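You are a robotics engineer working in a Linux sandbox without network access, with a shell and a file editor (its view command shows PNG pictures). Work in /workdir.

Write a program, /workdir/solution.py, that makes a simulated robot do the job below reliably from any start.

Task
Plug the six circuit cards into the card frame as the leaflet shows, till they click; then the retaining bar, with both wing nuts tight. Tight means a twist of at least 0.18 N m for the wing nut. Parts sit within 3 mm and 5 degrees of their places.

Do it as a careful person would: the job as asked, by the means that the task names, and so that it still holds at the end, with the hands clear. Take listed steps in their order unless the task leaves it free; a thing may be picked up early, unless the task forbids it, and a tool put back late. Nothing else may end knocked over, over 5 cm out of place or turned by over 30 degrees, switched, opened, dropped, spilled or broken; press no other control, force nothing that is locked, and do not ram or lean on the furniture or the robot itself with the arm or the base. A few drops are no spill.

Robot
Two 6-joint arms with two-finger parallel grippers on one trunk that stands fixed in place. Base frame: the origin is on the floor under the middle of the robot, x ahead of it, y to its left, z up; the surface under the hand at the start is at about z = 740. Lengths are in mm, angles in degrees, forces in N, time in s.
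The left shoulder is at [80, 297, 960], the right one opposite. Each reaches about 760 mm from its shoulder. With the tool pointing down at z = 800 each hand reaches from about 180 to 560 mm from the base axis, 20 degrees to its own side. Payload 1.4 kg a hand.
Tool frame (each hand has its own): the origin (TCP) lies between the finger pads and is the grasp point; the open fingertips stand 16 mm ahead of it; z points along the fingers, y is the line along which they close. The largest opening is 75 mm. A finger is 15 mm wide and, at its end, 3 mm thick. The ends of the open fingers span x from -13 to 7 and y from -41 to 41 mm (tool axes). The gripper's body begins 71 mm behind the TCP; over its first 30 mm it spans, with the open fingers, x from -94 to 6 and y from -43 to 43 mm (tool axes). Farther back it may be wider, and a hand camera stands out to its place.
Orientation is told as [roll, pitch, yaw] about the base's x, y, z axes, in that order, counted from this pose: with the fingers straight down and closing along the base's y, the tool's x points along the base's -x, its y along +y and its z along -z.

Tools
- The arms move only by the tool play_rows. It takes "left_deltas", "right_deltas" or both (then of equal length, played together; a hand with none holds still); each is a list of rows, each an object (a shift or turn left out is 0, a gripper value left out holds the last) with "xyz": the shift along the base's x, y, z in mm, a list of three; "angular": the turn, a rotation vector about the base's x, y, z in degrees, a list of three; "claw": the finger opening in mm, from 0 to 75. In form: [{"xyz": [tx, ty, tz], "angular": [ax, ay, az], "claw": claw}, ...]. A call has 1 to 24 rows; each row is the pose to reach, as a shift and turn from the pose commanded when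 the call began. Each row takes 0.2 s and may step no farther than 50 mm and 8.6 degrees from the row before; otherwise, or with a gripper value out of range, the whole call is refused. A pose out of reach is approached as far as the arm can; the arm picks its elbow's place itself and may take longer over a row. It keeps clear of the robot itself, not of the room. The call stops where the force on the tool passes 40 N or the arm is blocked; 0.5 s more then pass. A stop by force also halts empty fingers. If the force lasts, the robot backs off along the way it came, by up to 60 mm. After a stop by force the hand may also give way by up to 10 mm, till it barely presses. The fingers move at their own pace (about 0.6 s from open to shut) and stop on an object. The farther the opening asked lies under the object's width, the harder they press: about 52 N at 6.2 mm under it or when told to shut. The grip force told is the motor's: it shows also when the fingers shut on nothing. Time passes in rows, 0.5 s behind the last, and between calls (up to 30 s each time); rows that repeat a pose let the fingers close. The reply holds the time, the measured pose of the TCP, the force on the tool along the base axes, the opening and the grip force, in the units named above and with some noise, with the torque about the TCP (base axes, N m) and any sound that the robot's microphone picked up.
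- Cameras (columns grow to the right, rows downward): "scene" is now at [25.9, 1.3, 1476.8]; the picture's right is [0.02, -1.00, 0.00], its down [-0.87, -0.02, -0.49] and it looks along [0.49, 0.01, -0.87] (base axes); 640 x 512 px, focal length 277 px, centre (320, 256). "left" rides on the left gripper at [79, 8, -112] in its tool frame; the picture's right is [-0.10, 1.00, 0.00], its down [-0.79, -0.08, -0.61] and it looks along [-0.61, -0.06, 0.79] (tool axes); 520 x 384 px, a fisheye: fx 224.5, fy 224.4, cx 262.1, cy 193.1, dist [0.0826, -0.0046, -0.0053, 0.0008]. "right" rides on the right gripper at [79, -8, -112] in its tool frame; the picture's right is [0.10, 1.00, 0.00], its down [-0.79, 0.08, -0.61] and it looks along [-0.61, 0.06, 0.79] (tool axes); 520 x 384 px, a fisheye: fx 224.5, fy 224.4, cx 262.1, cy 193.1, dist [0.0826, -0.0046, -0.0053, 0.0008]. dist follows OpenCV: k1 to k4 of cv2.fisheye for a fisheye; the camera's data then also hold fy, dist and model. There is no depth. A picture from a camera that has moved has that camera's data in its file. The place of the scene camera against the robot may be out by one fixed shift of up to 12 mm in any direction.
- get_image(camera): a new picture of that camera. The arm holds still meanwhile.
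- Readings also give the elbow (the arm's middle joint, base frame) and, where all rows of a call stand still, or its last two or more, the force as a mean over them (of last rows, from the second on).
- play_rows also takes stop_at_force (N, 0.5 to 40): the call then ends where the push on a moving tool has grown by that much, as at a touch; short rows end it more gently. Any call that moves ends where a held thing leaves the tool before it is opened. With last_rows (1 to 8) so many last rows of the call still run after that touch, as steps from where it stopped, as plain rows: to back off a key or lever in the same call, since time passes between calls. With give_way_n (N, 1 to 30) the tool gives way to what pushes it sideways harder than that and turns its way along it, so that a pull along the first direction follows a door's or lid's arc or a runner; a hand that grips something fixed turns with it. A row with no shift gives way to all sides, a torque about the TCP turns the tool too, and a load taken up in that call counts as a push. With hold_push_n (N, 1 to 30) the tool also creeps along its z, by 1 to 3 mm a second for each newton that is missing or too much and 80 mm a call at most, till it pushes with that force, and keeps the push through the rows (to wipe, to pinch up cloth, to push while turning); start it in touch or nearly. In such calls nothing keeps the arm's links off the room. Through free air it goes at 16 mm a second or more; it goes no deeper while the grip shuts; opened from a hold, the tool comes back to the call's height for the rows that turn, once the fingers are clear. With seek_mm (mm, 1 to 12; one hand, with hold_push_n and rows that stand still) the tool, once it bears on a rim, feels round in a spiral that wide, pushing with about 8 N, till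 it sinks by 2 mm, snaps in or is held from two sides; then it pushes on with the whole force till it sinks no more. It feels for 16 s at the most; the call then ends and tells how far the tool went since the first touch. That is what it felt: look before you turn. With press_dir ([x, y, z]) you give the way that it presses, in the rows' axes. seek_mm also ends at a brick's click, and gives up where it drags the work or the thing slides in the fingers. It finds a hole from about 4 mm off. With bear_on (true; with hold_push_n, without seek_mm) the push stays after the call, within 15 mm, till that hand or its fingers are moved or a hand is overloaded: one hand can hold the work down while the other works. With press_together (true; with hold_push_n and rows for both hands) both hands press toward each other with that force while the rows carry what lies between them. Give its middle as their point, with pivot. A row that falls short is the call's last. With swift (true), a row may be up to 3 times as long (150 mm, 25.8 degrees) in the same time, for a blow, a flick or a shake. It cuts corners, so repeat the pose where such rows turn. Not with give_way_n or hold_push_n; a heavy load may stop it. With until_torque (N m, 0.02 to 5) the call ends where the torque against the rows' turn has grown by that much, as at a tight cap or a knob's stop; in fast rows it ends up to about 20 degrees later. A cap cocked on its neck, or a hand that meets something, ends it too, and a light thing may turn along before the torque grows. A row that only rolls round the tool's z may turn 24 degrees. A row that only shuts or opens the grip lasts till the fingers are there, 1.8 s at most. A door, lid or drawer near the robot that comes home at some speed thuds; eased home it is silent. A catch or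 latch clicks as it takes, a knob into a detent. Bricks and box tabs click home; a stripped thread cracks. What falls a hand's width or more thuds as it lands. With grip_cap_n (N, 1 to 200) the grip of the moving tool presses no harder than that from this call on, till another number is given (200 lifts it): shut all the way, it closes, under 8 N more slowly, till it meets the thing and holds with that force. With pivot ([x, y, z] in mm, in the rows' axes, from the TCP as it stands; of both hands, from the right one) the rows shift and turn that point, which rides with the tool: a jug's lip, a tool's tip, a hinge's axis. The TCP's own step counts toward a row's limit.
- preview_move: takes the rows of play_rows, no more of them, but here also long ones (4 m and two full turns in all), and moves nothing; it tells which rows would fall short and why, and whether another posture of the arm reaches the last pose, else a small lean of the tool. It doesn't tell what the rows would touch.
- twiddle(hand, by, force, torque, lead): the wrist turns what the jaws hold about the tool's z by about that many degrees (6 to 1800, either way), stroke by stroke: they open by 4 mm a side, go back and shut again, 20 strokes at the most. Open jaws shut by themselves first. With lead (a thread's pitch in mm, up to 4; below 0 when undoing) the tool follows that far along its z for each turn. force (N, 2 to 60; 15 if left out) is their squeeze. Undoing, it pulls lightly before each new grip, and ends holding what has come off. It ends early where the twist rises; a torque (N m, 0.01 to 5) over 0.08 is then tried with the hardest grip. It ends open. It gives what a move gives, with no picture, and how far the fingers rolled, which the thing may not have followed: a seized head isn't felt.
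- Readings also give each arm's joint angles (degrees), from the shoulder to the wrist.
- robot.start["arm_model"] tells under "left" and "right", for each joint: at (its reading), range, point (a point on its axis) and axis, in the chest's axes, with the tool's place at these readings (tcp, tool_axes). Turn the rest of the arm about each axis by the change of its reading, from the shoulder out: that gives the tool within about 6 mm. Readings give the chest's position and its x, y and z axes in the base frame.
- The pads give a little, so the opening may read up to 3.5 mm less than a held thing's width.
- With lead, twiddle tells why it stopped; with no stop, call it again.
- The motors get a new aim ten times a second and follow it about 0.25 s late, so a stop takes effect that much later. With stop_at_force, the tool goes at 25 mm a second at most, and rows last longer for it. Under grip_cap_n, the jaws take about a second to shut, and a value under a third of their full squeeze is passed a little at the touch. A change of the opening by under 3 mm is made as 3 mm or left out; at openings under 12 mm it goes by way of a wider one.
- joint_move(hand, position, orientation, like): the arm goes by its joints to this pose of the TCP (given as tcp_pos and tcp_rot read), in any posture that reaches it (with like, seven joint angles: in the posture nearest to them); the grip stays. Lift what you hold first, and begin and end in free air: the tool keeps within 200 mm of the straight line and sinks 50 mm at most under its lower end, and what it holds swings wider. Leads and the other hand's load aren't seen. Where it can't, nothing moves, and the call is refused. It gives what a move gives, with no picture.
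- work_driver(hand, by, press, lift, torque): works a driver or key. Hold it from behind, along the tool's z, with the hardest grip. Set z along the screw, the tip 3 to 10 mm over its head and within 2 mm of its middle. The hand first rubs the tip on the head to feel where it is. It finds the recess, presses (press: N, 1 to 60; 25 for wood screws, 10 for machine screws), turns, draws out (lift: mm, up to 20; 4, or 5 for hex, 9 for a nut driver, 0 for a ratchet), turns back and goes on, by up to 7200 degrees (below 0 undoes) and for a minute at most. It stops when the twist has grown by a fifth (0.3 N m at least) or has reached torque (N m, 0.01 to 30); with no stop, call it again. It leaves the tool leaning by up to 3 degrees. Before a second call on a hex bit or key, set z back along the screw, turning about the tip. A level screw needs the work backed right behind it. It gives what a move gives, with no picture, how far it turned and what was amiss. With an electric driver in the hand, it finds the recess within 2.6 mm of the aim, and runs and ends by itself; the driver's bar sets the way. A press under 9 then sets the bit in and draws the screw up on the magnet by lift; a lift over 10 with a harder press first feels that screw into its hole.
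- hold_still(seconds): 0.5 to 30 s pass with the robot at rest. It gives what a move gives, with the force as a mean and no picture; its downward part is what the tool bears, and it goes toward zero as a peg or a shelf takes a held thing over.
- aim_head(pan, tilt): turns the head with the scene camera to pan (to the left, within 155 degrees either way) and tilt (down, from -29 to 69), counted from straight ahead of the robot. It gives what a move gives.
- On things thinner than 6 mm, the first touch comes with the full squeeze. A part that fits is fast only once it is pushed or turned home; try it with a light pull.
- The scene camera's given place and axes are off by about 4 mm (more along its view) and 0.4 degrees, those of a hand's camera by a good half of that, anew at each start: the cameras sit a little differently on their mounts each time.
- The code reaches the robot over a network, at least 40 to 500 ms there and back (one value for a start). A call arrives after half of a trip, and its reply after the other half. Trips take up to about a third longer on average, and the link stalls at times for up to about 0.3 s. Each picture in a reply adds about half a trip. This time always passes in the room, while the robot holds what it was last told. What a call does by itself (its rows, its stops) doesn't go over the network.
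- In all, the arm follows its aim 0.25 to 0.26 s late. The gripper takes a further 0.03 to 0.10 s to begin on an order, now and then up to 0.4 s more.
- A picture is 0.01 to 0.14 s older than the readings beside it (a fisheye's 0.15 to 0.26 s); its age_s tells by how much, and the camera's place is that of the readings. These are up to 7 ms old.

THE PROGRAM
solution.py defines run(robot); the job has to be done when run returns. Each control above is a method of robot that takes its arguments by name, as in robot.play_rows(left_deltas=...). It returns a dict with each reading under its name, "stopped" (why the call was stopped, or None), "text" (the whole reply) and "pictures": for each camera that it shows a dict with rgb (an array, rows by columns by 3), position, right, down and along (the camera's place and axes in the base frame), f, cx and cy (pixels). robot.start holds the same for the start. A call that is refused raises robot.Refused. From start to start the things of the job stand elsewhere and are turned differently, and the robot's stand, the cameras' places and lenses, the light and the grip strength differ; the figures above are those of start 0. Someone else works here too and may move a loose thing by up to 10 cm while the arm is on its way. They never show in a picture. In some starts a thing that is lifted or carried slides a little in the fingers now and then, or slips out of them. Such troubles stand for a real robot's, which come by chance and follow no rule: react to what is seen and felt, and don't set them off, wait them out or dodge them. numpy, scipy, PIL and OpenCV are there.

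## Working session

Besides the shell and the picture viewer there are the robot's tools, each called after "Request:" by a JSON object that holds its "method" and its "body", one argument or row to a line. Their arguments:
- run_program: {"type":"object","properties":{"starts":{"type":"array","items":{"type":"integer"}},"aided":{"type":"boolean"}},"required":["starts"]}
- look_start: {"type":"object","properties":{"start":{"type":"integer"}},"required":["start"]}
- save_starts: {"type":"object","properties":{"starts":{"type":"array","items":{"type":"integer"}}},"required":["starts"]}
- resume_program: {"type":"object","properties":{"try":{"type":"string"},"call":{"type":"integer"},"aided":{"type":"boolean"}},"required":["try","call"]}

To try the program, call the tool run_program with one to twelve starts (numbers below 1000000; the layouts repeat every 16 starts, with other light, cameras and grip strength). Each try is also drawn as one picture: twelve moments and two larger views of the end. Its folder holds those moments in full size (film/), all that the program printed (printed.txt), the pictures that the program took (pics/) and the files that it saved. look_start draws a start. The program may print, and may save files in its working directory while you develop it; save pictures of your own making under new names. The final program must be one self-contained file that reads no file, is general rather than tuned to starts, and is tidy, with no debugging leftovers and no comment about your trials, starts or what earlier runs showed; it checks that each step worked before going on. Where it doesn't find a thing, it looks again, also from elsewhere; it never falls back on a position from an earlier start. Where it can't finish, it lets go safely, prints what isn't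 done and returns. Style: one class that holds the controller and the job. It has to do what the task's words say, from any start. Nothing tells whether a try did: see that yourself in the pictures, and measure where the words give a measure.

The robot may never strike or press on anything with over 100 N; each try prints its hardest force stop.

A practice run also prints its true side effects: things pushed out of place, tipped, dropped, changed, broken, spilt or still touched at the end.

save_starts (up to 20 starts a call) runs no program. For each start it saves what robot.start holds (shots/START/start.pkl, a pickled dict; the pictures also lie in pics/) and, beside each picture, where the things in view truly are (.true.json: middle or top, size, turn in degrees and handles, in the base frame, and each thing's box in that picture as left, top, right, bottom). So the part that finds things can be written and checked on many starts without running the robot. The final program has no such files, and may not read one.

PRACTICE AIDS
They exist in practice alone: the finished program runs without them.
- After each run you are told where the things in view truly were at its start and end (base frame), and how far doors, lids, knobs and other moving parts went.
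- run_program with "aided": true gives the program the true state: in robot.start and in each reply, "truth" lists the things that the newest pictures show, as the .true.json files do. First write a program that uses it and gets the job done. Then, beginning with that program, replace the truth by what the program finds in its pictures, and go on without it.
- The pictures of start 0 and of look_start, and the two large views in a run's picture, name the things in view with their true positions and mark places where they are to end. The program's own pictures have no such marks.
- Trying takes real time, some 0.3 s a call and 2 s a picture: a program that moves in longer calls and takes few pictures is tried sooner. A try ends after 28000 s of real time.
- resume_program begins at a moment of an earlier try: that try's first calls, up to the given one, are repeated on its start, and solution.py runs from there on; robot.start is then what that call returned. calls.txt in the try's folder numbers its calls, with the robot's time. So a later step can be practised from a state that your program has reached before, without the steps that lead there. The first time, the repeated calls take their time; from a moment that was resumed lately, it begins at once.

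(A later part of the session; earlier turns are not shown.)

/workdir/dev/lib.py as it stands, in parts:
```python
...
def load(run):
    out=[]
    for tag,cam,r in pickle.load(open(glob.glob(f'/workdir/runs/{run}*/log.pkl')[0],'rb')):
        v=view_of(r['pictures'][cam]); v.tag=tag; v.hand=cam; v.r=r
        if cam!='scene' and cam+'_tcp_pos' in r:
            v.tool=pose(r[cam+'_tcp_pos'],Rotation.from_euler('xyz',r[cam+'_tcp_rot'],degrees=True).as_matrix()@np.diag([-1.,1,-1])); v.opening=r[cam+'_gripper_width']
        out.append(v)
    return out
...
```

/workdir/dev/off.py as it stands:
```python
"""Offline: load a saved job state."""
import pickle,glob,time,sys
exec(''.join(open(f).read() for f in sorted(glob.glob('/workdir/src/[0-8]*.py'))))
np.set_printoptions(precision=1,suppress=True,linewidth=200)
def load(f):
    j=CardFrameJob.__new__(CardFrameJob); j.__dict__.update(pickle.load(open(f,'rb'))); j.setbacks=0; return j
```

View /workdir/tmp/m.png

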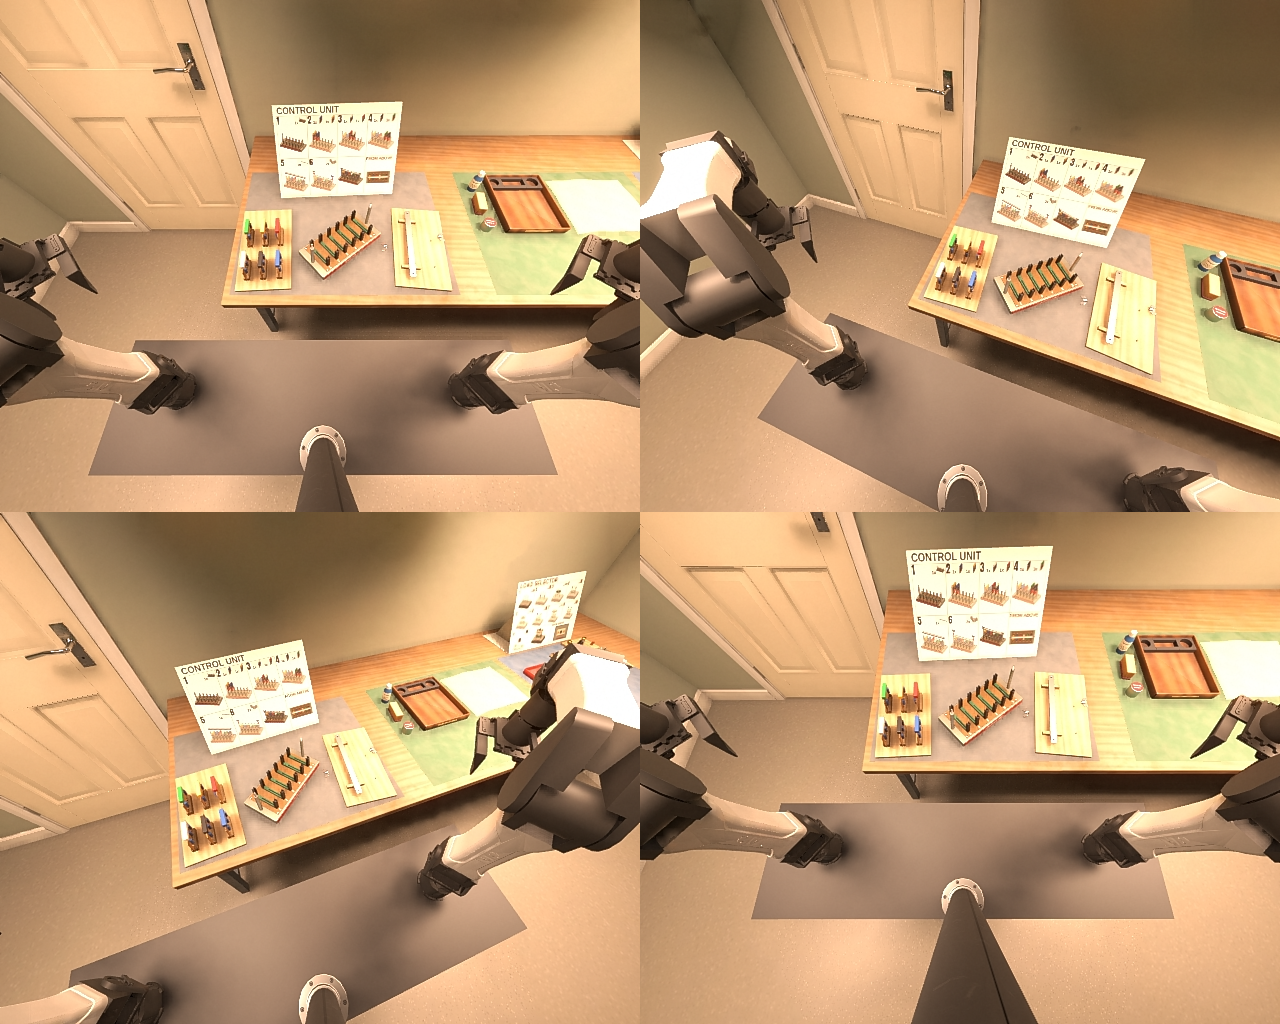

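```bash
cd /workdir && cat dev/g15.py | head -50; cat dev/lay.py | head -30; sed -n 1,255p src/20_vision.py
```

```text
exec(open('/workdir/dev/q1.py').read())
import os,re,sys
from multiprocessing import Pool
REACH=int(sys.argv[1]); SHIFT=float(sys.argv[2])
def one(run):
    L=looks(run); S=_run(run)[1]; rng=np.random.default_rng(int(run[-3:]))
    j,_=rep(run,L[0]); ref=S[L[1]]['state'][48:].copy()
    j.state=np.zeros(57); j.doubt=np.eye(57)*1e4
    spread = np.r_[[1.5] * 6, 0.4 * JOINT_SAG + 0.01, JOINT_PLAY, [0.4] * 3, [0.25] * 3]
    for h in SIDE: j.state[STATE[h][6:12]]=JOINT_SAG; j.doubt[STATE[h],STATE[h]]=spread**2
    a=rng.uniform(0,6.28); sh=SHIFT*np.array([np.cos(a),np.sin(a)]); best={}
    for l in open('/workdir/runs/'+run+'/trace.txt'):
        m=re.search(r'overview (.*?) ([\d.]+) \[(.*?)\] (.*)',l)
        if m and float(m[2])>best.get(m[1],0):
            best[m[1]]=float(m[2]); j.relocate(m[1],flat(*(np.array(m[3].split(),float)+sh),TABLE,float(m[4])))
        if 'PIC right' in l: break
    over=j.state[48:].copy(); log=[]
    j.trace=lambda *a: log.append(a[0]+('' if a[0]=='ALIAS' else a[1][:2]+'%.2f'%a[2].quality)) if a[0] in('ALIAS','regain') or a[2].count>120 and a[2].quality<0.55 else None
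    for k in range(2):
        jj,v=rep(run,L[k]); j.arms=jj.arms; j.parts=jj.parts
        v=view_of(picture(_run(run)[0][L[k]])); v.hand=S[L[k]]['hand']; v.sighted=set(); j.screen(v)
        for name in sorted(LANDMARKS, key=lambda n: norm(j.where(n)[:2, 3] - j.arms[v.hand].read[:2, 3])): j.sight(v,name)
        if 'frame' not in v.sighted and not j.regain(v,'frame'): log.append('FAIL')
        log.append('|')
    d=(j.state[48:]-over).reshape(3,3)[:,:2]; rel=norm(d[0]-d[1:].mean(0))
    return run[-3:],rel,norm(d[1]-d[2]),' '.join(log)
runs=[os.path.basename(d) for d in sorted(glob.glob('/workdir/runs/04[479]_*'))]
with Pool(2) as p:
    R=p.map(one,runs)
for r in R:
    if r[1]>14 or r[2]>14 or re.search('ALIAS|regain|FAIL',r[3]): print('%s rel %.0f boards %.0f %s'%r)
print('median',np.median([r[1] for r in R]))
exec(open('dev/lib.py').read())
W=900; ims=[]
for i in range(16):
    T=truth(i); g=lambda n:[t for t in T if n in t['name']] or [dict(centre=[0,0,0],yaw=0,tilt=0)]
    f,s,c=g('card frame')[0],g('slotted')[0],g('clamp board')[0]
    print(i,'F',f['centre'][:2],f['yaw'],'S',s['centre'][:2],s['yaw'],'C',c['centre'][:2],c['yaw'],'N',[(n['centre'],n['yaw'],n['tilt']) for n in g('nut')])
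    v=start_views(i)['scene']
    im,val,pts=plan_view(v,v.pose,np.array([420,0,745.]),480,2.5)
    im=im.astype(np.uint8)[::-1,::-1,::-1][50:-60].copy()
    for y in (300,-300):
        cv2.circle(im,(int((480-y)/2.5),int((900-60)/2.5)-50),int(460/2.5),(255,255,0),1)
    cv2.putText(im,str(i),(5,20),0,.7,(0,255,255),2); ims.append(im)
sheet(ims,4)

# ------------------------------------------------------------------ solid models

def loft(bottom, top, colour, smooth=False):
    """The convex solid between two polygons; a smooth one shows only its outline."""
    bottom, top = np.asarray(bottom, float), np.asarray(top, float)
    middle = np.vstack([bottom, top]).mean(0)
    n = len(bottom)

    def plane(corners):
        normal = np.linalg.svd(corners - corners.mean(0))[2][2]
        normal = normal * np.sign(normal @ (corners.mean(0) - middle))
        return np.r_[normal, normal @ corners.mean(0)]

    planes = [plane(np.array([bottom[i], bottom[(i + 1) % n], top[(i + 1) % n], top[i]]))
              for i in range(n)] + [plane(bottom), plane(top)]
    edges = []
    for i in range(n):
        j = (i + 1) % n
        edges += [(bottom[i], bottom[j], i, n, False), (top[i], top[j], i, n + 1, False),
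                  (bottom[j], top[j], i, j, smooth)]
    return Bag(corners=np.vstack([bottom, top]), planes=np.array(planes), edges=edges,
               colour=colour)


def prism(outline, z0, z1, colour, smooth=False):
    return loft([(*p, z0) for p in outline], [(*p, z1) for p in outline], colour, smooth)


def box(xs, ys, zs, colour):
    return prism([(xs[i], ys[j]) for i, j in ((0, 0), (1, 0), (1, 1), (0, 1))], *zs, colour)


def ring(x, y, z, radius, sides=14, turn=0.0):
    angles = np.radians(turn + 360.0 * np.arange(sides) / sides)
    return [(x + radius * np.cos(a), y + radius * np.sin(a), z) for a in angles]


def rod(x, y, zs, radius, colour, top_radius=None):
    return loft(ring(x, y, zs[0], radius), ring(x, y, zs[1], top_radius or radius), colour, True)


def blind(solid):
    """The same solid as a mere backdrop or occluder: its own edges are not fitted."""
    return Bag(**{**vars(solid), 'edges': []})


def placed(solids, where):
    """The solids, carried to a pose."""
    result = []
    for solid in solids:
        normals = solid.planes[:, :3] @ where[:3, :3].T
        result.append(Bag(
            corners=carry(where, solid.corners), colour=solid.colour,
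            planes=np.c_[normals, solid.planes[:, 3] + normals @ where[:3, 3]],
            edges=[(carry(where, a), carry(where, b), *rest) for a, b, *rest in solid.edges]))
    return result


def model_of(solids, spacing=3.0, shy=0):
    """Solids with points strung along their edges; points within `shy` pixels of an occluder go unused."""
    points, tangents, sides, outline = [], [], [], []
    for solid in solids:
        for a, b, one, other, outline_only in solid.edges:
            count = max(1, int(round(norm(b - a) / spacing)))
            points += [a + (b - a) * (k + 0.5) / count for k in range(count)]
            tangents += [unit(b - a)] * count
            sides += [solid.planes[[one, other], :3]] * count
            outline += [outline_only] * count
    centres = np.array([(s.corners.min(0) + s.corners.max(0)) / 2 for s in solids])
    return Bag(solids=solids, points=np.array(points), tangents=np.array(tangents),
               sides=np.array(sides), outline=np.array(outline), centres=centres, shy=shy,
               own=np.array([bool(solid.edges) for solid in solids]),
               radii=np.array([norm(s.corners - c, axis=1).max()
                               for s, c in zip(solids, centres)]))


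def cast(model, eye, rays):
    """Distance, solid and face normal of the first thing that each unit ray meets."""
    distance = np.full(len(rays), np.inf)
    which = np.full(len(rays), -1)
    normal = np.zeros((len(rays), 3))
    offsets = model.centres - eye
    near = (offsets ** 2).sum(1) - np.maximum(rays @ offsets.T, 0) ** 2 < model.radii ** 2
    for index in np.flatnonzero(near.any(0)):
        planes = model.solids[index].planes
        rows = np.flatnonzero(near[:, index])
        slope = rays[rows] @ planes[:, :3].T
        slope[np.abs(slope) < 1e-9] = 1e-9
        reach = (planes[:, 3] - planes[:, :3] @ eye) / slope
        entries = np.where(slope < 0, reach, -np.inf)
        enter = entries.max(1)
        hit = ((enter < np.where(slope > 0, reach, np.inf).min(1)) & (enter > 0)
               & (enter < distance[rows]))
        distance[rows[hit]], which[rows[hit]] = enter[hit], index
        normal[rows[hit]] = planes[entries[hit].argmax(1), :3]
    return distance, which, normal


def paint(model, eye, rays):
    """The colour expected along each ray, how far it may be trusted, and the solid seen."""
    _, which, normal = cast(model, eye, rays)
    table = np.array([COLOURS[s.colour] for s in model.solids] + [COLOURS['unknown']], float)
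    shade = np.where(which < 0, 1.0, 0.62 + 0.38 * np.clip(normal[:, 2], 0, 1))
    return table[which, :3] * shade[:, None], table[which, 3] * shade, which


# ------------------------------------------------------------------ pictures

def view_of(picture):
    """A picture with its lens and its camera's pose as read."""
    axes = np.c_[picture['right'], picture['down'], picture['along']]
    image = np.asarray(picture['rgb'], np.float32)
    image = image * np.float32(230 / max(np.percentile(image.max(2), 90), 120))
    view = Bag(image=image, focal=np.array([picture['f'], picture.get('fy', picture['f'])]),
               centre=np.array([picture['cx'], picture['cy']]) - 0.5, dist=picture.get('dist'),
               pose=pose(picture['position'], Rotation.from_matrix(axes).as_matrix()),
               free=np.zeros(image.shape[:2], np.float32))
    view.free[3:-3, 3:-3] = 1
    if view.dist is not None:
        rows, columns = np.indices(image.shape[:2])
        view.free[np.hypot(columns - view.centre[0], rows - view.centre[1]) > 252] = 0
    return view


def bend(view, angle):
    return angle * np.polyval([*view.dist[::-1], 1.0], angle ** 2)


def project(view, points):
    """Pixels of points given in the camera's frame."""
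    if view.dist is None:
        return points[..., :2] / np.maximum(points[..., 2:], 1e-3) * view.focal + view.centre
    aside = np.maximum(norm(points[..., :2], axis=-1, keepdims=True), 1e-9)
    radius = bend(view, np.minimum(np.arctan2(aside, points[..., 2:]), 1.5))
    return points[..., :2] / aside * radius * view.focal + view.centre


def rays_of(view, pixels):
    """Unit rays through pixels, in the camera's frame."""
    plane = (np.asarray(pixels, float) - view.centre) / view.focal
    if view.dist is None:
        return unit(np.concatenate([plane, np.ones_like(plane[..., :1])], -1))
    angles = np.linspace(0, 1.5, 300)
    angle = np.interp(norm(plane, axis=-1, keepdims=True), bend(view, angles), angles)
    return np.concatenate([unit(plane) * np.sin(angle), np.cos(angle)], -1)


def sample(image, pixels, mode=cv2.INTER_LINEAR):
    """Image values at an (n, m, 2) array of pixels."""
    return cv2.remap(image, np.ascontiguousarray(pixels, np.float32), None, mode)


def visible_edges(view, model, seen):
    """Edge points that show when the model has the pose `seen` in the camera's frame."""
    eye = inv(seen)[:3, 3]
    facing = np.einsum('nkd,nd->nk', model.sides, eye - model.points) > 0
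    index = np.flatnonzero(np.where(model.outline, facing[:, 0] != facing[:, 1], facing.any(1)))
    pixels = project(view, carry(seen, model.points[index]))
    index = index[sample(view.free, pixels[None])[0] > 0.99] if len(index) else index
    offsets = model.points[index] - eye
    index = index[cast(model, eye, unit(offsets))[0] > norm(offsets, axis=1) - 0.35]
    points = model.points[index]
    pixels = project(view, carry(seen, points))
    along = project(view, carry(seen, points + 0.1 * model.tangents[index])) - pixels
    scale = view.focal[0] / norm(points - eye, axis=1)
    keep = norm(along, axis=1) > 0.025 * scale
    normals = unit(np.c_[-along[:, 1], along[:, 0]])
    for aside in (-model.shy, model.shy) if model.shy else ():
        distance, which, _ = cast(model, eye, rays_of(view, pixels + aside * normals) @ seen[:3, :3])
        keep &= model.own[which] | (distance > norm(points - eye, axis=1) - 6)
    return index[keep], pixels[keep], normals[keep]


def edge_evidence(view, model, seen, span):
    """For each visible edge point, how much the picture looks like that edge along its normal."""
    index, pixels, normals = visible_edges(view, model, seen)
    if len(index) < 4:
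        return None
    back = inv(seen)
    (lo, lo_doubt, _), (hi, hi_doubt, _) = (
        paint(model, back[:3, 3], rays_of(view, pixels + s * normals) @ back[:3, :3].T)
        for s in (-0.9, 0.9))
    contrast = hi - lo
    strength = norm(contrast, axis=1)
    doubt = np.maximum(lo_doubt, hi_doubt)
    signed = strength > doubt
    offsets = np.arange(-span - 1, span + 1.01, 0.5)
    grid = pixels[:, None] + offsets[:, None] * normals[:, None]
    along = np.c_[normals[:, 1], -normals[:, 0]][:, None]
    profile = sum(sample(view.image, grid + s * along, cv2.INTER_CUBIC) for s in (-0.8, 0, 0.8)) / 3
    slope = profile[:, 2:] - profile[:, :-2]
    response = np.where(signed[:, None], np.einsum('nkc,nc->nk', slope, unit(contrast)),
                        norm(slope, axis=2))
    response = np.maximum(response, 0) * (sample(view.free, grid)[:, 1:-1] > 0.99)
    left, mid, right = response[:, :-2], response[:, 1:-1], response[:, 2:]
    peak = (mid > left) & (mid >= right)
    place = offsets[2:-2] + 0.25 * (left - right) / np.minimum(left - 2 * mid + right, -1e-6)
    score = np.where(peak, mid ** 2 / (mid ** 2 + 22.0 ** 2), 0)
    best = np.argsort(-score, axis=1)[:, :5]
    light = profile[:, 2 * span - 1:2 * span + 6].max((1, 2))
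    weight = np.where(signed, np.clip(strength / 70, 0.3, 1), 0.5) * np.clip(light / 110, 0.2, 1) ** 2
    keep = (strength > 8) | (doubt > 60)
    return Bag(index=index[keep], points=model.points[index[keep]], pixels=pixels[keep],
               normals=normals[keep], weight=weight[keep],
               place=np.take_along_axis(np.clip(place, -span, span), best, 1)[keep],
               score=np.take_along_axis(score, best, 1)[keep])


def edge_terms(view, evidence, seen, blur):
    """Jacobian, residuals and weights of the edge points for a small move in the model's frame."""
    def offset(shift):
        pixels = project(view, carry(seen, evidence.points + shift))
        return ((pixels - evidence.pixels) * evidence.normals).sum(1)

    now = offset(0.0)
    gradient = np.stack([(offset(0.05 * axis) - now) / 0.05 for axis in np.eye(3)], 1)
    jacobian = np.c_[gradient, np.radians(np.cross(evidence.points, gradient))]
    miss = evidence.place - now[:, None]
    belief = evidence.score * np.exp(-0.5 * (miss / blur) ** 2)
    total = belief.sum(1) + 1e-9
    support = total / (total + 0.15)
    return jacobian, (belief * miss).sum(1) / total, evidence.weight * support


def fit_edges(views, model, start, spread, spans=(10, 5, 3), prior=None):
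    """Refine a model's pose in one or more views.

    `views` pairs each view with the pose that leads from the frame of `start` to its
    camera. `spread` tells how far (mm, degrees, in the model's frame) the pose may lie
    from `prior`. The result's quality is the share of edge points found where they belong.
    """
    prior = start if prior is None else prior
    spread = np.asarray(spread, float)
    stiffness = np.diag(spread ** -2.0) if spread.ndim == 1 else np.linalg.inv(spread)
    found = Bag(pose=start, quality=0.0, count=0, spread=np.linalg.inv(stiffness))
    for span in spans:
        evidence = [(view, to_camera, edge_evidence(view, model, to_camera @ found.pose, span))
                    for view, to_camera in views]
        evidence = [e for e in evidence if e[2] is not None and len(e[2].index) > 3]
        if not evidence:
            return Bag(**{**vars(found), 'quality': 0.0})
        for blur in np.geomspace(0.55 * span, max(0.2 * span, 0.7), 6):
            terms = [edge_terms(view, e, to_camera @ found.pose, blur)
                     for view, to_camera, e in evidence]
            jacobian, miss, weight = (np.concatenate(part) for part in zip(*terms))
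            weighted = jacobian.T * weight / max(blur, 1.0) ** 2
            normal = weighted @ jacobian + stiffness
            pull = weighted @ miss - stiffness @ step_of(inv(prior) @ found.pose)
            found.pose = found.pose @ nudge(np.linalg.solve(normal, pull))
        found.quality = weight.sum() / sum(e.weight.sum() for _, _, e in evidence)
        found.count, found.spread = len(weight), np.linalg.inv(normal)
    return found
```

```bash
cd /workdir && for d in runs/*; do if [ -f $d/trace.txt ]; then echo "$(basename $d) $(grep -h overview $d/trace.txt | head -3 | awk '{printf "%s ", $0}' | sed 's/[0-9]* [0-9]*s overview//g' | cut -c1-150)"; fi; done | awk '{split($1,a,"_start"); if(!(a[2] in s) && NF>2){s[a[2]]=1; print}}' | tail -70; nproc
```

```text
036_start90  frame 0.77 [388.5 -28.5] -117.00  card board 0.50 [416.5 236.5] -93.00  clamp board 0.75 [ 420. -283.5] -90.00 
036_start93  frame 0.78 [480. 75.] -27.00  card board 0.59 [505. 302.] -90.00  clamp board 0.70 [ 481.5 -215. ] -93.00 
037_start100  frame 0.72 [396.5 -31.5] 81.00  card board 0.62 [495. 222.] -90.00  clamp board 0.67 [ 471.5 -275. ] -87.00 
037_start101  frame 0.78 [305. 81.5] -33.00  card board 0.56 [317. 323.5] -87.00  clamp board 0.62 [ 348.5 -153.5] -93.00 
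037_start102  frame 0.80 [400. 1.5] 162.00  card board 0.50 [393.5 230. ] -93.00  clamp board 0.71 [ 375. -325.] -84.00 
037_start103  frame 0.83 [455. -61.5] 96.00  card board 0.47 [488.5 187. ] -96.00  clamp board 0.73 [ 483.5 -313.5] -90.00 
037_start105  frame 0.75 [455. 141.5] -174.00  card board 0.59 [496.5 323.5] -90.00  clamp board 0.67 [ 495. -170.] -90.00 
037_start107  frame 0.76 [540. -31.5] -9.00  card board 0.47 [545. 167.] -84.00  clamp board 0.57 [ 531.5 -320. ] -84.00 
037_start109  frame 0.75 [471.5 86.5] -27.00  card board 0.55 [500. 313.5] -90.00  clamp board 0.67 [ 473. -200.] -93.00 
037_start110  frame 0.77 [ 476.5 -126.5] -9.00  card board 0.49 [485. 99.] -93.00  clamp board 0.49 [ 488.5 -345. ] -96.00 
037_start111  frame 0.79 [435. 26.5] -69.00  card board 0.53 [443.5 292. ] -90.00  clamp board 0.73 [ 455. -253.5] -87.00 
037_start96  frame 0.83 [415. 25.] -54.00  card board 0.52 [395. 285.] -90.00  clamp board 0.79 [ 398.5 -255. ] -93.00 
037_start98  frame 0.77 [435. 46.5] 48.00  card board 0.58 [481.5 290. ] -90.00  clamp board 0.76 [ 465. -220.] -96.00 
037_start99  frame 0.81 [491.5 -66.5] -51.00  card board 0.45 [488.5 182. ] -87.00  clamp board 0.77 [ 490. -326.5] -96.00 
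039_start1  frame 0.76 [445. 105.] 168.00  card board 0.58 [440. 317.] -90.00  clamp board 0.74 [ 416. -195.] -90.00 
039_start2  frame 0.71 [435. 30.] 51.00  card board 0.58 [480. 273.5] -90.00  clamp board 0.78 [ 470. -235.] -96.00 
039_start4  frame 0.72 [395. -35.] 84.00  card board 0.57 [493.5 220.5] -90.00  clamp board 0.66 [ 470. -275.] -87.00 
043_start3  frame 0.77 [500. -56.5] 129.00  card board 0.46 [490. 188.5] -87.00  clamp board 0.73 [ 495. -320.] -96.00 
044_start112  frame 0.81 [416.5 41.5] -54.00  card board 0.53 [395. 303.5] -90.00  clamp board 0.69 [ 400. -240.] -93.00 
044_start113  frame 0.77 [455. 100.] 168.00  card board 0.60 [448.5 312. ] -90.00  clamp board 0.71 [ 428. -205.] -90.00 
044_start114  frame 0.76 [455. 40.] 51.00  card board 0.58 [500. 287.] -90.00  clamp board 0.74 [ 490. -230.] -96.00 
044_start115  frame 0.74 [506.5 -70. ] 129.00  card board 0.46 [500. 178.5] -87.00  clamp board 0.75 [ 501.5 -330. ] -96.00 
044_start116  frame 0.74 [395. -30.] 81.00  card board 0.55 [493.5 222. ] -90.00  clamp board 0.69 [ 466.5 -275. ] -87.00 
044_start117  frame 0.79 [321.5 73. ] -33.00  card board 0.55 [333.5 317. ] -87.00  clamp board 0.61 [ 365. -160.] -93.00 
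044_start118  frame 0.84 [400. 1.5] 162.00  card board 0.51 [390. 230.] -93.00  clamp board 0.69 [ 375. -326.5] -84.00 
044_start119  frame 0.81 [463.5 -75. ] 96.00  card board 0.51 [493.5 177. ] -93.00  clamp board 0.73 [ 493.5 -328.5] -90.00 
044_start120  frame 0.81 [426.5 71.5] 147.00  card board 0.62 [445. 321.5] -96.00  clamp board 0.79 [ 425. -195.] -99.00 
044_start121  frame 0.69 [435. 141.5] -174.00  card board 0.59 [480. 325.] -90.00  clamp board 0.62 [ 473.5 -163.5] -90.00 
044_start122  frame 0.81 [386.5 -30. ] -117.00  card board 0.51 [418.5 235. ] -93.00  clamp board 0.55 [ 419.5 -285. ] -90.00 
044_start123  frame 0.72 [516.5 -38.5] -9.00  card board 0.47 [525. 158.5] -87.00  clamp board 0.60 [ 510. -321.5] -84.00 
045_start133  frame 0.77 [316.5 76.5] -33.00  card board 0.59 [326.5 321.5] -87.00  clamp board 0.55 [ 360. -158.5] -93.00 
045_start139  frame 0.72 [525. -35.] -9.00  card board 0.47 [526.5 162. ] -84.00  clamp board 0.58 [ 516.5 -320. ] -84.00 
045_start149  frame 0.82 [315. 81.5] -33.00  card board 0.56 [327. 327.] -87.00  clamp board 0.61 [ 363.5 -155. ] -93.00 
045_start155  frame 0.73 [526.5 -25. ] -9.00  card board 0.49 [531.5 173.5] -84.00  clamp board 0.57 [ 520. -311.5] -84.00 
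047_start124  frame 0.77 [370. -85.] -24.00  card board 0.51 [392. 155.5] -93.00  clamp board 0.75 [ 396.5 -335. ] -96.00 
047_start125  frame 0.84 [466.5 75. ] -27.00  card board 0.59 [495. 302.] -90.00  clamp board 0.75 [ 470. -215.] -93.00 
047_start126  frame 0.73 [ 485. -131.5] -9.00  card board 0.50 [490. 94.] -93.00  clamp board 0.48 [ 491.5 -348.5] -96.00 
047_start127  frame 0.77 [428.5 25. ] -69.00  card board 0.54 [435. 283.5] -90.00  clamp board 0.78 [ 446.5 -255. ] -87.00 
047_start128  frame 0.76 [410. 40.] 123.00  card board 0.55 [386.5 296.5] -87.00  clamp board 0.52 [ 390. -240.] -93.00 
047_start129  frame 0.75 [450. 96.5] 168.00  card board 0.59 [443.5 312. ] -90.00  clamp board 0.73 [ 424.5 -208.5] -90.00 
047_start130  frame 0.73 [445. 45.] -132.00  card board 0.58 [495. 288.5] -90.00  clamp board 0.69 [ 480. -221.5] -96.00 
047_start131  frame 0.77 [501.5 -60. ] -48.00  card board 0.43 [495. 181.5] -90.00  clamp board 0.77 [ 500. -320.] -96.00 
047_start135  frame 0.84 [463.5 -66.5] 96.00  card board 0.47 [495. 182.] -96.00  clamp board 0.74 [ 493.5 -320. ] -90.00 
047_start137  frame 0.69 [455. 141.5] -174.00  card board 0.59 [495. 325.] -93.00  clamp board 0.73 [ 490. -170.] -90.00 
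047_start165  frame 0.80 [305. 66.5] 147.00  card board 0.56 [317. 307.] -90.00  clamp board 0.60 [ 345. -170.] -93.00 
047_start171  frame 0.78 [540. -25.] -9.00  card board 0.36 [545. 168.5] -87.00  clamp board 0.56 [ 531.5 -311.5] -84.00 
049_start176  frame 0.77 [411.5 30. ] -54.00  card board 0.51 [388.5 287. ] -90.00  clamp board 0.82 [ 395. -251.5] -93.00 
049_start177  frame 0.78 [441.5 101.5] 168.00  card board 0.53 [433.5 313.5] -90.00  clamp board 0.58 [ 428.5 -205. ] -90.00 
049_start178  frame 0.76 [451.5 35. ] -132.00  card board 0.61 [500. 278.5] -90.00  clamp board 0.71 [ 490. -240.] -96.00 
049_start179  frame 0.79 [505. -60.] 129.00  card board 0.46 [496.5 188.5] -87.00  clamp board 0.75 [ 501.5 -325. ] -96.00 
049_start180  frame 0.75 [405. -30.] 84.00  card board 0.56 [505. 223.5] -90.00  clamp board 0.68 [ 480. -275.] -87.00 
049_start181  frame 0.79 [295. 71.5] -33.00  card board 0.57 [307. 315.5] -87.00  clamp board 0.62 [ 340. -163.5] -93.00 
049_start183  frame 0.79 [470. -85.] 96.00  card board 0.49 [503.5 167. ] -96.00  clamp board 0.75 [ 503.5 -338.5] -90.00 
049_start185  frame 0.73 [450. 151.5] -174.00  card board 0.60 [495. 335.] -90.00  clamp board 0.74 [ 488.5 -158.5] -90.00 
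049_start187  frame 0.75 [526.5 -26.5] -9.00  card board 0.47 [535. 172.] -87.00  clamp board 0.53 [ 516.5 -316.5] -84.00 
049_start188  frame 0.71 [373.5 -95. ] -24.00  card board 0.58 [388.5 147. ] -93.00  clamp board 0.51 [ 400. -345.] -96.00 
049_start190  frame 0.73 [ 465. -125.] -9.00  card board 0.44 [473.5 99. ] -93.00  clamp board 0.50 [ 475. -343.5] -96.00 
049_start191  frame 0.76 [426.5 30. ] -69.00  card board 0.52 [433.5 292. ] -90.00  clamp board 0.79 [ 450. -248.5] -87.00 
051_start193  frame 0.82 [450. 106.5] 168.00  card board 0.60 [443.5 318.5] -90.00  clamp board 0.74 [ 423. -195.] -90.00 
051_start195  frame 0.80 [491.5 -61.5] -51.00  card board 0.49 [486.5 185. ] -87.00  clamp board 0.74 [ 486.5 -325. ] -96.00 
051_start196  frame 0.76 [410. -31.5] 81.00  card board 0.58 [513.5 222. ] -90.00  clamp board 0.68 [ 485. -275.] -87.00 
051_start198  frame 0.76 [398.5 10. ] 162.00  card board 0.47 [385. 233.5] -93.00  clamp board 0.72 [ 371.5 -320. ] -84.00 
051_start199  frame 0.79 [455. -75.] 96.00  card board 0.53 [485. 173.5] -96.00  clamp board 0.73 [ 487. -328.5] -90.00 
051_start200  frame 0.85 [425. 70.] 147.00  card board 0.62 [440. 316.5] -96.00  clamp board 0.79 [ 426.5 -200. ] -99.00 
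051_start201  frame 0.70 [450. 140.] -174.00  card board 0.61 [490. 320.] -90.00  clamp board 0.70 [ 485. -170.] -90.00 
051_start202  frame 0.83 [388.5 -23.5] -114.00  card board 0.51 [415. 240.] -93.00  clamp board 0.67 [ 423. -275.] -90.00 
051_start205  frame 0.81 [470. 85.] -27.00  card board 0.60 [498.5 312. ] -90.00  clamp board 0.76 [ 475. -205.] -93.00 
051_start206  frame 0.77 [ 470. -136.5] -9.00  card board 0.50 [480. 94.] -93.00  clamp board 0.46 [ 476.5 -355. ] -96.00 
051_start209  frame 0.80 [445. 110.] 168.00  card board 0.62 [440. 323.5] -90.00  clamp board 0.48 [ 437. -195.] -90.00 
051_start211  frame 0.71 [495. -70.] 129.00  card board 0.34 [485. 178.5] -87.00  clamp board 0.47 [ 368.5 -465. ] 180.00 
2
```

```bash
cd /workdir && cat dev/q1.py && cat dev/lib.py | head -60 && cat dev/base.py | head -40
```

```text
exec(open('/workdir/dev/rp.py').read())
import functools
@functools.lru_cache(None)
def _run(run):
    d,P=pics_of(run); return P,{s['n']:s for s in pickle.load(open(d+'/snaps.pkl','rb'))}
def rep(run,n):
    P,S=_run(run); s=copy.deepcopy(S[n])
    j=CardFrameJob.__new__(CardFrameJob); j.random=np.random.default_rng(0)
    j.state,j.doubt,j.walls=s['state'],s['doubt'],s['walls']; j.arms={h:Bag(**a) for h,a in s['arms'].items()}
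    j.bodies=BODIES
    j.parts={k:Bag(**p,solids=bar_solids() if k=='bar' else nut_solids() if 'nut' in k else card_solids(k if p['plain'] else 'unknown')) for k,p in s['parts'].items()}
    v=view_of(picture(P[n])); v.hand=s['hand']; v.sighted=set(); j.screen(v)
    return j,v
BODIES={'frame':frame_solids(),'card board':card_board_solids(),'clamp board':clamp_board_solids()}
def looks(run): return sorted(_run(run)[1])
def lines(run): return [l.split() for l in open(sorted(glob.glob(f'/workdir/runs/{run}*'))[0]+'/trace.txt')]
RUNS=['033_start75','033_start78','033_start69','033_start71','030_start48','030_start50']
import numpy as np, cv2, pickle, glob, json, time, sys
from types import SimpleNamespace as Bag
from numpy.linalg import norm
from scipy.spatial.transform import Rotation
np.set_printoptions(precision=2, suppress=True, linewidth=200)
for _f in sorted(glob.glob('/workdir/src/[0-4]*.py')): exec(open(_f).read())
def overlay(view, items, sc=3, crop=None, g=0.8):
    im=(255*(np.clip(view.image,0,255)/255.)**g).astype(np.uint8)[...,::-1].copy()
    im[view.free<0.5]//=2
    H,W=im.shape[:2]
    im=cv2.resize(im,None,fx=sc,fy=sc,interpolation=cv2.INTER_CUBIC); allp=[]
    for k,(model,seen) in enumerate(items):
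        idx,px,n=visible_edges(view,model,seen); allp.append(px)
        for p in (px+0.5)*sc-0.5:
            cv2.circle(im,tuple(np.round(p*8).astype(int)),6,[(255,255,0),(255,0,255),(0,255,255)][k%3],-1,cv2.LINE_AA,3)
    if crop is None:
        a=np.vstack(allp); lo=np.maximum(a.min(0)-8,0).astype(int); hi=np.minimum(a.max(0)+8,[W,H]).astype(int); crop=(*lo,*hi)
    im=im[int(crop[1]*sc):int(crop[3]*sc),int(crop[0]*sc):int(crop[2]*sc)]
    return im[::-1,::-1].copy() if view.dist is not None else im
def sheet(ims,cols,out='/workdir/tmp/m.png',maxw=1600):
    rows=[]
    for r in range(0,len(ims),cols):
        h=max(i.shape[0] for i in ims[r:r+cols]); rows.append(np.hstack([np.pad(i,((0,h-i.shape[0]+2),(0,2),(0,0))) for i in ims[r:r+cols]]))
    w=max(r.shape[1] for r in rows); im=np.vstack([np.pad(r,((0,0),(0,w-r.shape[1]),(0,0))) for r in rows])
    s=min(1,maxw/w,maxw/im.shape[0]); cv2.imwrite(out,cv2.resize(im,None,fx=s,fy=s,interpolation=cv2.INTER_AREA))
def load(run):
    out=[]
    for tag,cam,r in pickle.load(open(glob.glob(f'/workdir/runs/{run}*/log.pkl')[0],'rb')):
        v=view_of(r['pictures'][cam]); v.tag=tag; v.hand=cam; v.r=r
        if cam!='scene' and cam+'_tcp_pos' in r:
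            v.tool=pose(r[cam+'_tcp_pos'],Rotation.from_euler('xyz',r[cam+'_tcp_rot'],degrees=True).as_matrix()@np.diag([-1.,1,-1])); v.opening=r[cam+'_gripper_width']
        out.append(v)
    return out
def bundle(build, P, free, shots, spans=(5,3,3,2,2), spacing=2.0, spread=(15,15,15,4,4,4), verbose=True):
    """shots: Bag(views=[(view,to_cam)], pose, arg). Schur-eliminated shape fit."""
    P=dict(P)
    for span in spans:
        cache={}
        def mods(arg):
            if arg not in cache:
                M=model_of(build(P,*arg),spacing); D=[]
                for k in free:
                    for eps in (1e-3,-1e-3,1e-5):
                        M2=model_of(build({**P,k:P[k]+eps},*arg),spacing)
                        if M2.points.shape==M.points.shape: break
                    D.append((M2.points-M.points)/eps if M2.points.shape==M.points.shape else 0*M.points)
                cache[arg]=(M,np.stack(D,-1))
            return cache[arg]
        H=np.eye(len(free))*0.3; g=np.zeros(len(free)); qs=[]; rs=[]
        for s in shots:
            args=getattr(s,'args',None) or [getattr(s,'arg',())]*len(s.views)
            sp=np.array(getattr(s,'spread',spread),float)
            for it in range(3):
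                Js=[];Ks=[];ms=[];ws=[];tw=0
                for (v,tc),arg in zip(s.views,args):
                    M,D=mods(arg); e=edge_evidence(v,M,tc@s.pose,span)
                    if e is None: continue
                    J,m,w=edge_terms(v,e,tc@s.pose,max(0.4*span,0.7)); Js.append(J);ms.append(m);ws.append(w);Ks.append(np.einsum('nd,ndk->nk',J[:,:3],D[e.index])); tw+=e.weight.sum()
                J,K,m,w=map(np.concatenate,(Js,Ks,ms,ws))
                A=(J.T*w)@J+np.diag(sp**-2.); b=(J.T*w)@m
import cv2, pickle, time
def rpy2R(rpy): return Rot.from_euler('xyz', rpy, degrees=True).as_matrix() @ R0
def R2rpy(R): return Rot.from_matrix(R @ R0).as_euler('xyz', degrees=True)
def rv2R(v): return Rot.from_rotvec(np.asarray(v, float), degrees=True).as_matrix()
def R2rv(R): return Rot.from_matrix(R).as_rotvec(degrees=True)
def tool(yaw, tilt=0): return Rz(yaw) @ Ry(-tilt) @ R0
np.set_printoptions(precision=2, suppress=True, linewidth=200)
class Base:
    def __init__(s, robot):
        s.r = robot; s.last = robot.start; s.log = []; s.truth = robot.start.get('truth')
        s.cmd = {h: [np.array(s.last[h+'_tcp_pos'], float), rpy2R(s.last[h+'_tcp_rot'])] for h in ('left','right')}
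    def pose(s, h): return np.array(s.last[h+'_tcp_pos'], float), rpy2R(s.last[h+'_tcp_rot'])
    def call(s, name, **k):
        r = getattr(s.r, name)(**k); s.last = {**s.last, **r}; return r
    def play(s, h, poses, claw=None, hold=0, **k):
        while poses:
            p0, Ra = s.cmd[h]; part, poses = poses[:24-hold], poses[24-hold:]
            rows = [dict(xyz=list(p-p0), angular=list(R2rv(R@Ra.T))) for p, R in part]
            if claw is not None: rows[0]['claw'] = claw
            if not poses: rows += [dict(rows[-1]) for _ in range(hold)]
            r = s.call('play_rows', **{h+'_deltas': rows}, **k)
            if r['stopped']:
                print('STOP', r['stopped']); s.cmd[h] = list(s.pose(h)); return r
            s.cmd[h] = list(part[-1])
        return r
    def move(s, h, p, R=None, step=35, astep=7, **k):
        p0, Ra = s.cmd[h]; p = np.array(p, float); R = Ra if R is None else R
        rv = R2rv(R @ Ra.T); n = max(1, int(np.ceil(max(np.linalg.norm(p-p0)/step, np.linalg.norm(rv)/astep))))
        return s.play(h, [(p0+(p-p0)*t, rv2R(rv*t)@Ra) for t in np.arange(1,n+1)/n], **k)
    def jmove(s, h, p, R, **k):
        p = np.array(p, float)
        if margin(h,p,R) < 1: print('UNREACHABLE', p, R2rpy(R), ik(h,p,R)); return None
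        qa, qb = ik(h,*s.cmd[h]), ik(h,p,R)
        for n in range(1,200):
            P = [fk(h, qa+(qb-qa)*t) for t in np.arange(n+1)/n]
            if all(np.linalg.norm(a[0]-b[0])<35 and np.linalg.norm(R2rv(a[1]@b[1].T))<7.5 for a,b in zip(P,P[1:])): break
        return s.play(h, P[1:], **k)
    def snap(s, cam, tag=''):
        r = s.call('get_image', camera=cam); s.truth = r.get('truth')
        s.log.append((tag, cam, dict(s.last))); return r['pictures'][cam]
```

```bash
cd /workdir && cat dev/rp.py dev/truth.py | head -50; python3 -c "
import json,glob
T=json.load(open(glob.glob('shots/3/pics/*scene.true.json')[0]))
print(str(T)[:1500])"; cat runs/051_start211/pics/005_scene.json
```

```text
"""Replay helper: rebuild job state and view for each look of a run."""
exec(open('/workdir/dev/lib.py').read())
import os, copy
_src=''.join(open(f).read() for f in sorted(glob.glob('/workdir/src/[5-8]*.py')))
exec(_src)
def pics_of(run):
    d=sorted(glob.glob(f'/workdir/runs/{run}*'))[0]
    ns=[int(l.split()[0]) for l in open(d+'/trace.txt') if ' PIC ' in l]
    fs=[f for f in sorted(glob.glob(d+'/pics/*.png'),key=lambda f:int(os.path.basename(f).split('_')[0])) if not os.path.basename(f).startswith('000')]
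    return d,dict(zip(ns,fs[-len(ns):]))
def picture(f):
    j=json.load(open(f[:-4]+'.json')); j['rgb']=cv2.imread(f)[...,::-1]; return j
def replay(run,n):
    d,P=pics_of(run)
    s=[s for s in pickle.load(open(d+'/snaps.pkl','rb')) if s['n']==n][-1]
    j=CardFrameJob.__new__(CardFrameJob); j.random=np.random.default_rng(0)
    j.state,j.doubt,j.walls=s['state'],s['doubt'],s['walls']; j.arms={h:Bag(**a) for h,a in s['arms'].items()}
    j.bodies={'frame':frame_solids(),'card board':card_board_solids(),'clamp board':clamp_board_solids()}
    j.parts={k:Bag(**p,solids=bar_solids() if k=='bar' else nut_solids() if 'nut' in k else card_solids(k if p['plain'] else 'unknown')) for k,p in s['parts'].items()}
    v=view_of(picture(P[n])); v.hand=h=s['hand']; v.sighted=set()
    j.screen(v)
    return j,v
def zoom(v,crop,sc,g=0.8):
    im=(255*(np.clip(v.image,0,255)/255.)**g).astype(np.uint8)[...,::-1]
    im=cv2.resize(im[crop[1]:crop[3],crop[0]:crop[2]],None,fx=sc,fy=sc,interpolation=cv2.INTER_CUBIC)
    return im[::-1,::-1].copy()
"""Offline job set up from the saved truth of a layout."""
exec(open('/workdir/dev/off.py').read())
import json
L={0:((412,32,-55),(391,292),(395,-247)),1:((443,101,168),(437,314),(415,-202)),2:((442,33,-131),(491,278),(476,-236)),3:((495,-63,-50),(489,185),(493,-324)),4:((402,-33,83),(501,224),(477,-276)),5:((304,74,-33),(316,318),(348,-161)),6:((395,10,162),(386,239),(370,-316)),7:((462,-70,97),(493,181),(491,-321)),8:((426,61,148),(443,308),(425,-208)),9:((452,140,-175),(497,323),(490,-170)),10:((392,-31,-115),(423,236),(424,-284)),11:((527,-30,-9),(532,170),(521,-316)),12:((365,-87,-23),(382,156),(394,-337)),13:((469,80,-27),(497,307),(471,-207)),14:((469,-125,-9),(476,101),(479,-345)),15:((427,31,-70),(434,292),(448,-249))}
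def things(k):
    out={}
    for f in glob.glob(f'/workdir/shots/{k}/pics/*.true.json'):
        for t in json.load(open(f))['things']: out[(t['name'],tuple(t['centre']))]=t
    return list(out.values())
def setup(k,f='/workdir/runs/030_start48/before yellow.pkl'):
    j=load(f); T=things(k); by={t['name']:t for t in T}; fr,cb,cl=L[k]
    j.state[48:51]=fr; j.state[51:53]=cb; j.state[54:56]=cl; j.state[53]=j.state[56]=-90
    for name,key in (('card board','slotted board'),('clamp board','clamp board')):
        if key in by: j.state[STATE[name][2]]=by[key]['yaw']
    j.front,j.back,j.side=min(cb[0],cl[0])-140,(cb[0]+cl[0])/2+235,cl[1]-200
    j.walls[0]=block(pose(),(j.back,1200),(-900,900),(0,TABLE+270)); j.walls[1]=block(pose(),(0,900),(-1000,j.side),(0,TABLE+110))
    j.T=T
    return j
{'time_s': 0.0, 'things': [{'name': 'card frame', 'centre': [495.0, -63.0, 804.0], 'size': [256.0, 125.0, 127.0], 'yaw': -50.0, 'tilt': 0, 'foot_top_z': [740.0, 867.0], 'box': [269, 204, 356, 294]}, {'name': 'retaining bar', 'centre': [496.0, -290.0, 765.0], 'size': [256.0, 18.0, 7.0], 'yaw': -6.0, 'tilt': 0, 'foot_top_z': [762.0, 769.0], 'box': [377, 208, 397, 278]}, {'name': 'yellow circuit card', 'centre': [519.0, 184.0, 789.0], 'size': [15.0, 76.0, 78.0], 'yaw': -87.0, 'tilt': 2, 'foot_top_z': [750.0, 828.0], 'box': [223, 234, 232, 266]}, {'name': 'blue circuit card', 'centre': [401.0, 128.0, 789.0], 'size': [15.0, 76.0, 78.0], 'yaw': -87.0, 'tilt': 2, 'foot_top_z': [750.0, 828.0], 'box': [243, 267, 252, 300]}, {'name': 'red circuit card', 'centre': [521.0, 139.0, 789.0], 'size': [15.0, 76.0, 78.0], 'yaw': 93.0, 'tilt': 2, 'foot_top_z': [750.0, 828.0], 'box': [239, 232, 249, 263]}, {'name': 'white circuit card', 'centre': [396.0, 228.0, 789.0], 'size': [15.0, 76.0, 78.0], 'yaw':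 -87.0, 'tilt': 2, 'foot_top_z': [750.0, 828.0], 'box': [204, 272, 215, 306]}, {'name': 'green circuit card', 'centre': [516.0, 234.0, 789.0], 'size': [15.0, 76.0, 78.0], 'yaw': -87.0, 'tilt': 2, 'foot_top_z': [750.0, 828.0], 'box': [205, 237, 215, 268]}, {'name': 'black circuit card', 'centre': [399.0, 178.0, 789.0], 'size': [15.0, 76.0, 78.0], 'yaw': -87.0, 'tilt': 2, 'foot_top_z': [750.0, 828.0], 'box': [224, 269, 234, 303]}, {'name': 'wing nut', 'centre': [490.0, -209.0, 746.0], 'size': [32.0, 
{"position": [27.4, -0.1, 1478.2], "right": [-0.0013, -1.0, 0.0], "down": [-0.8653, 0.0012, -0.5012], "along": [0.5012, -0.0007, -0.8653], "f": 256.3, "cx": 320.0, "cy": 256.0, "age_s": 0.03}
```

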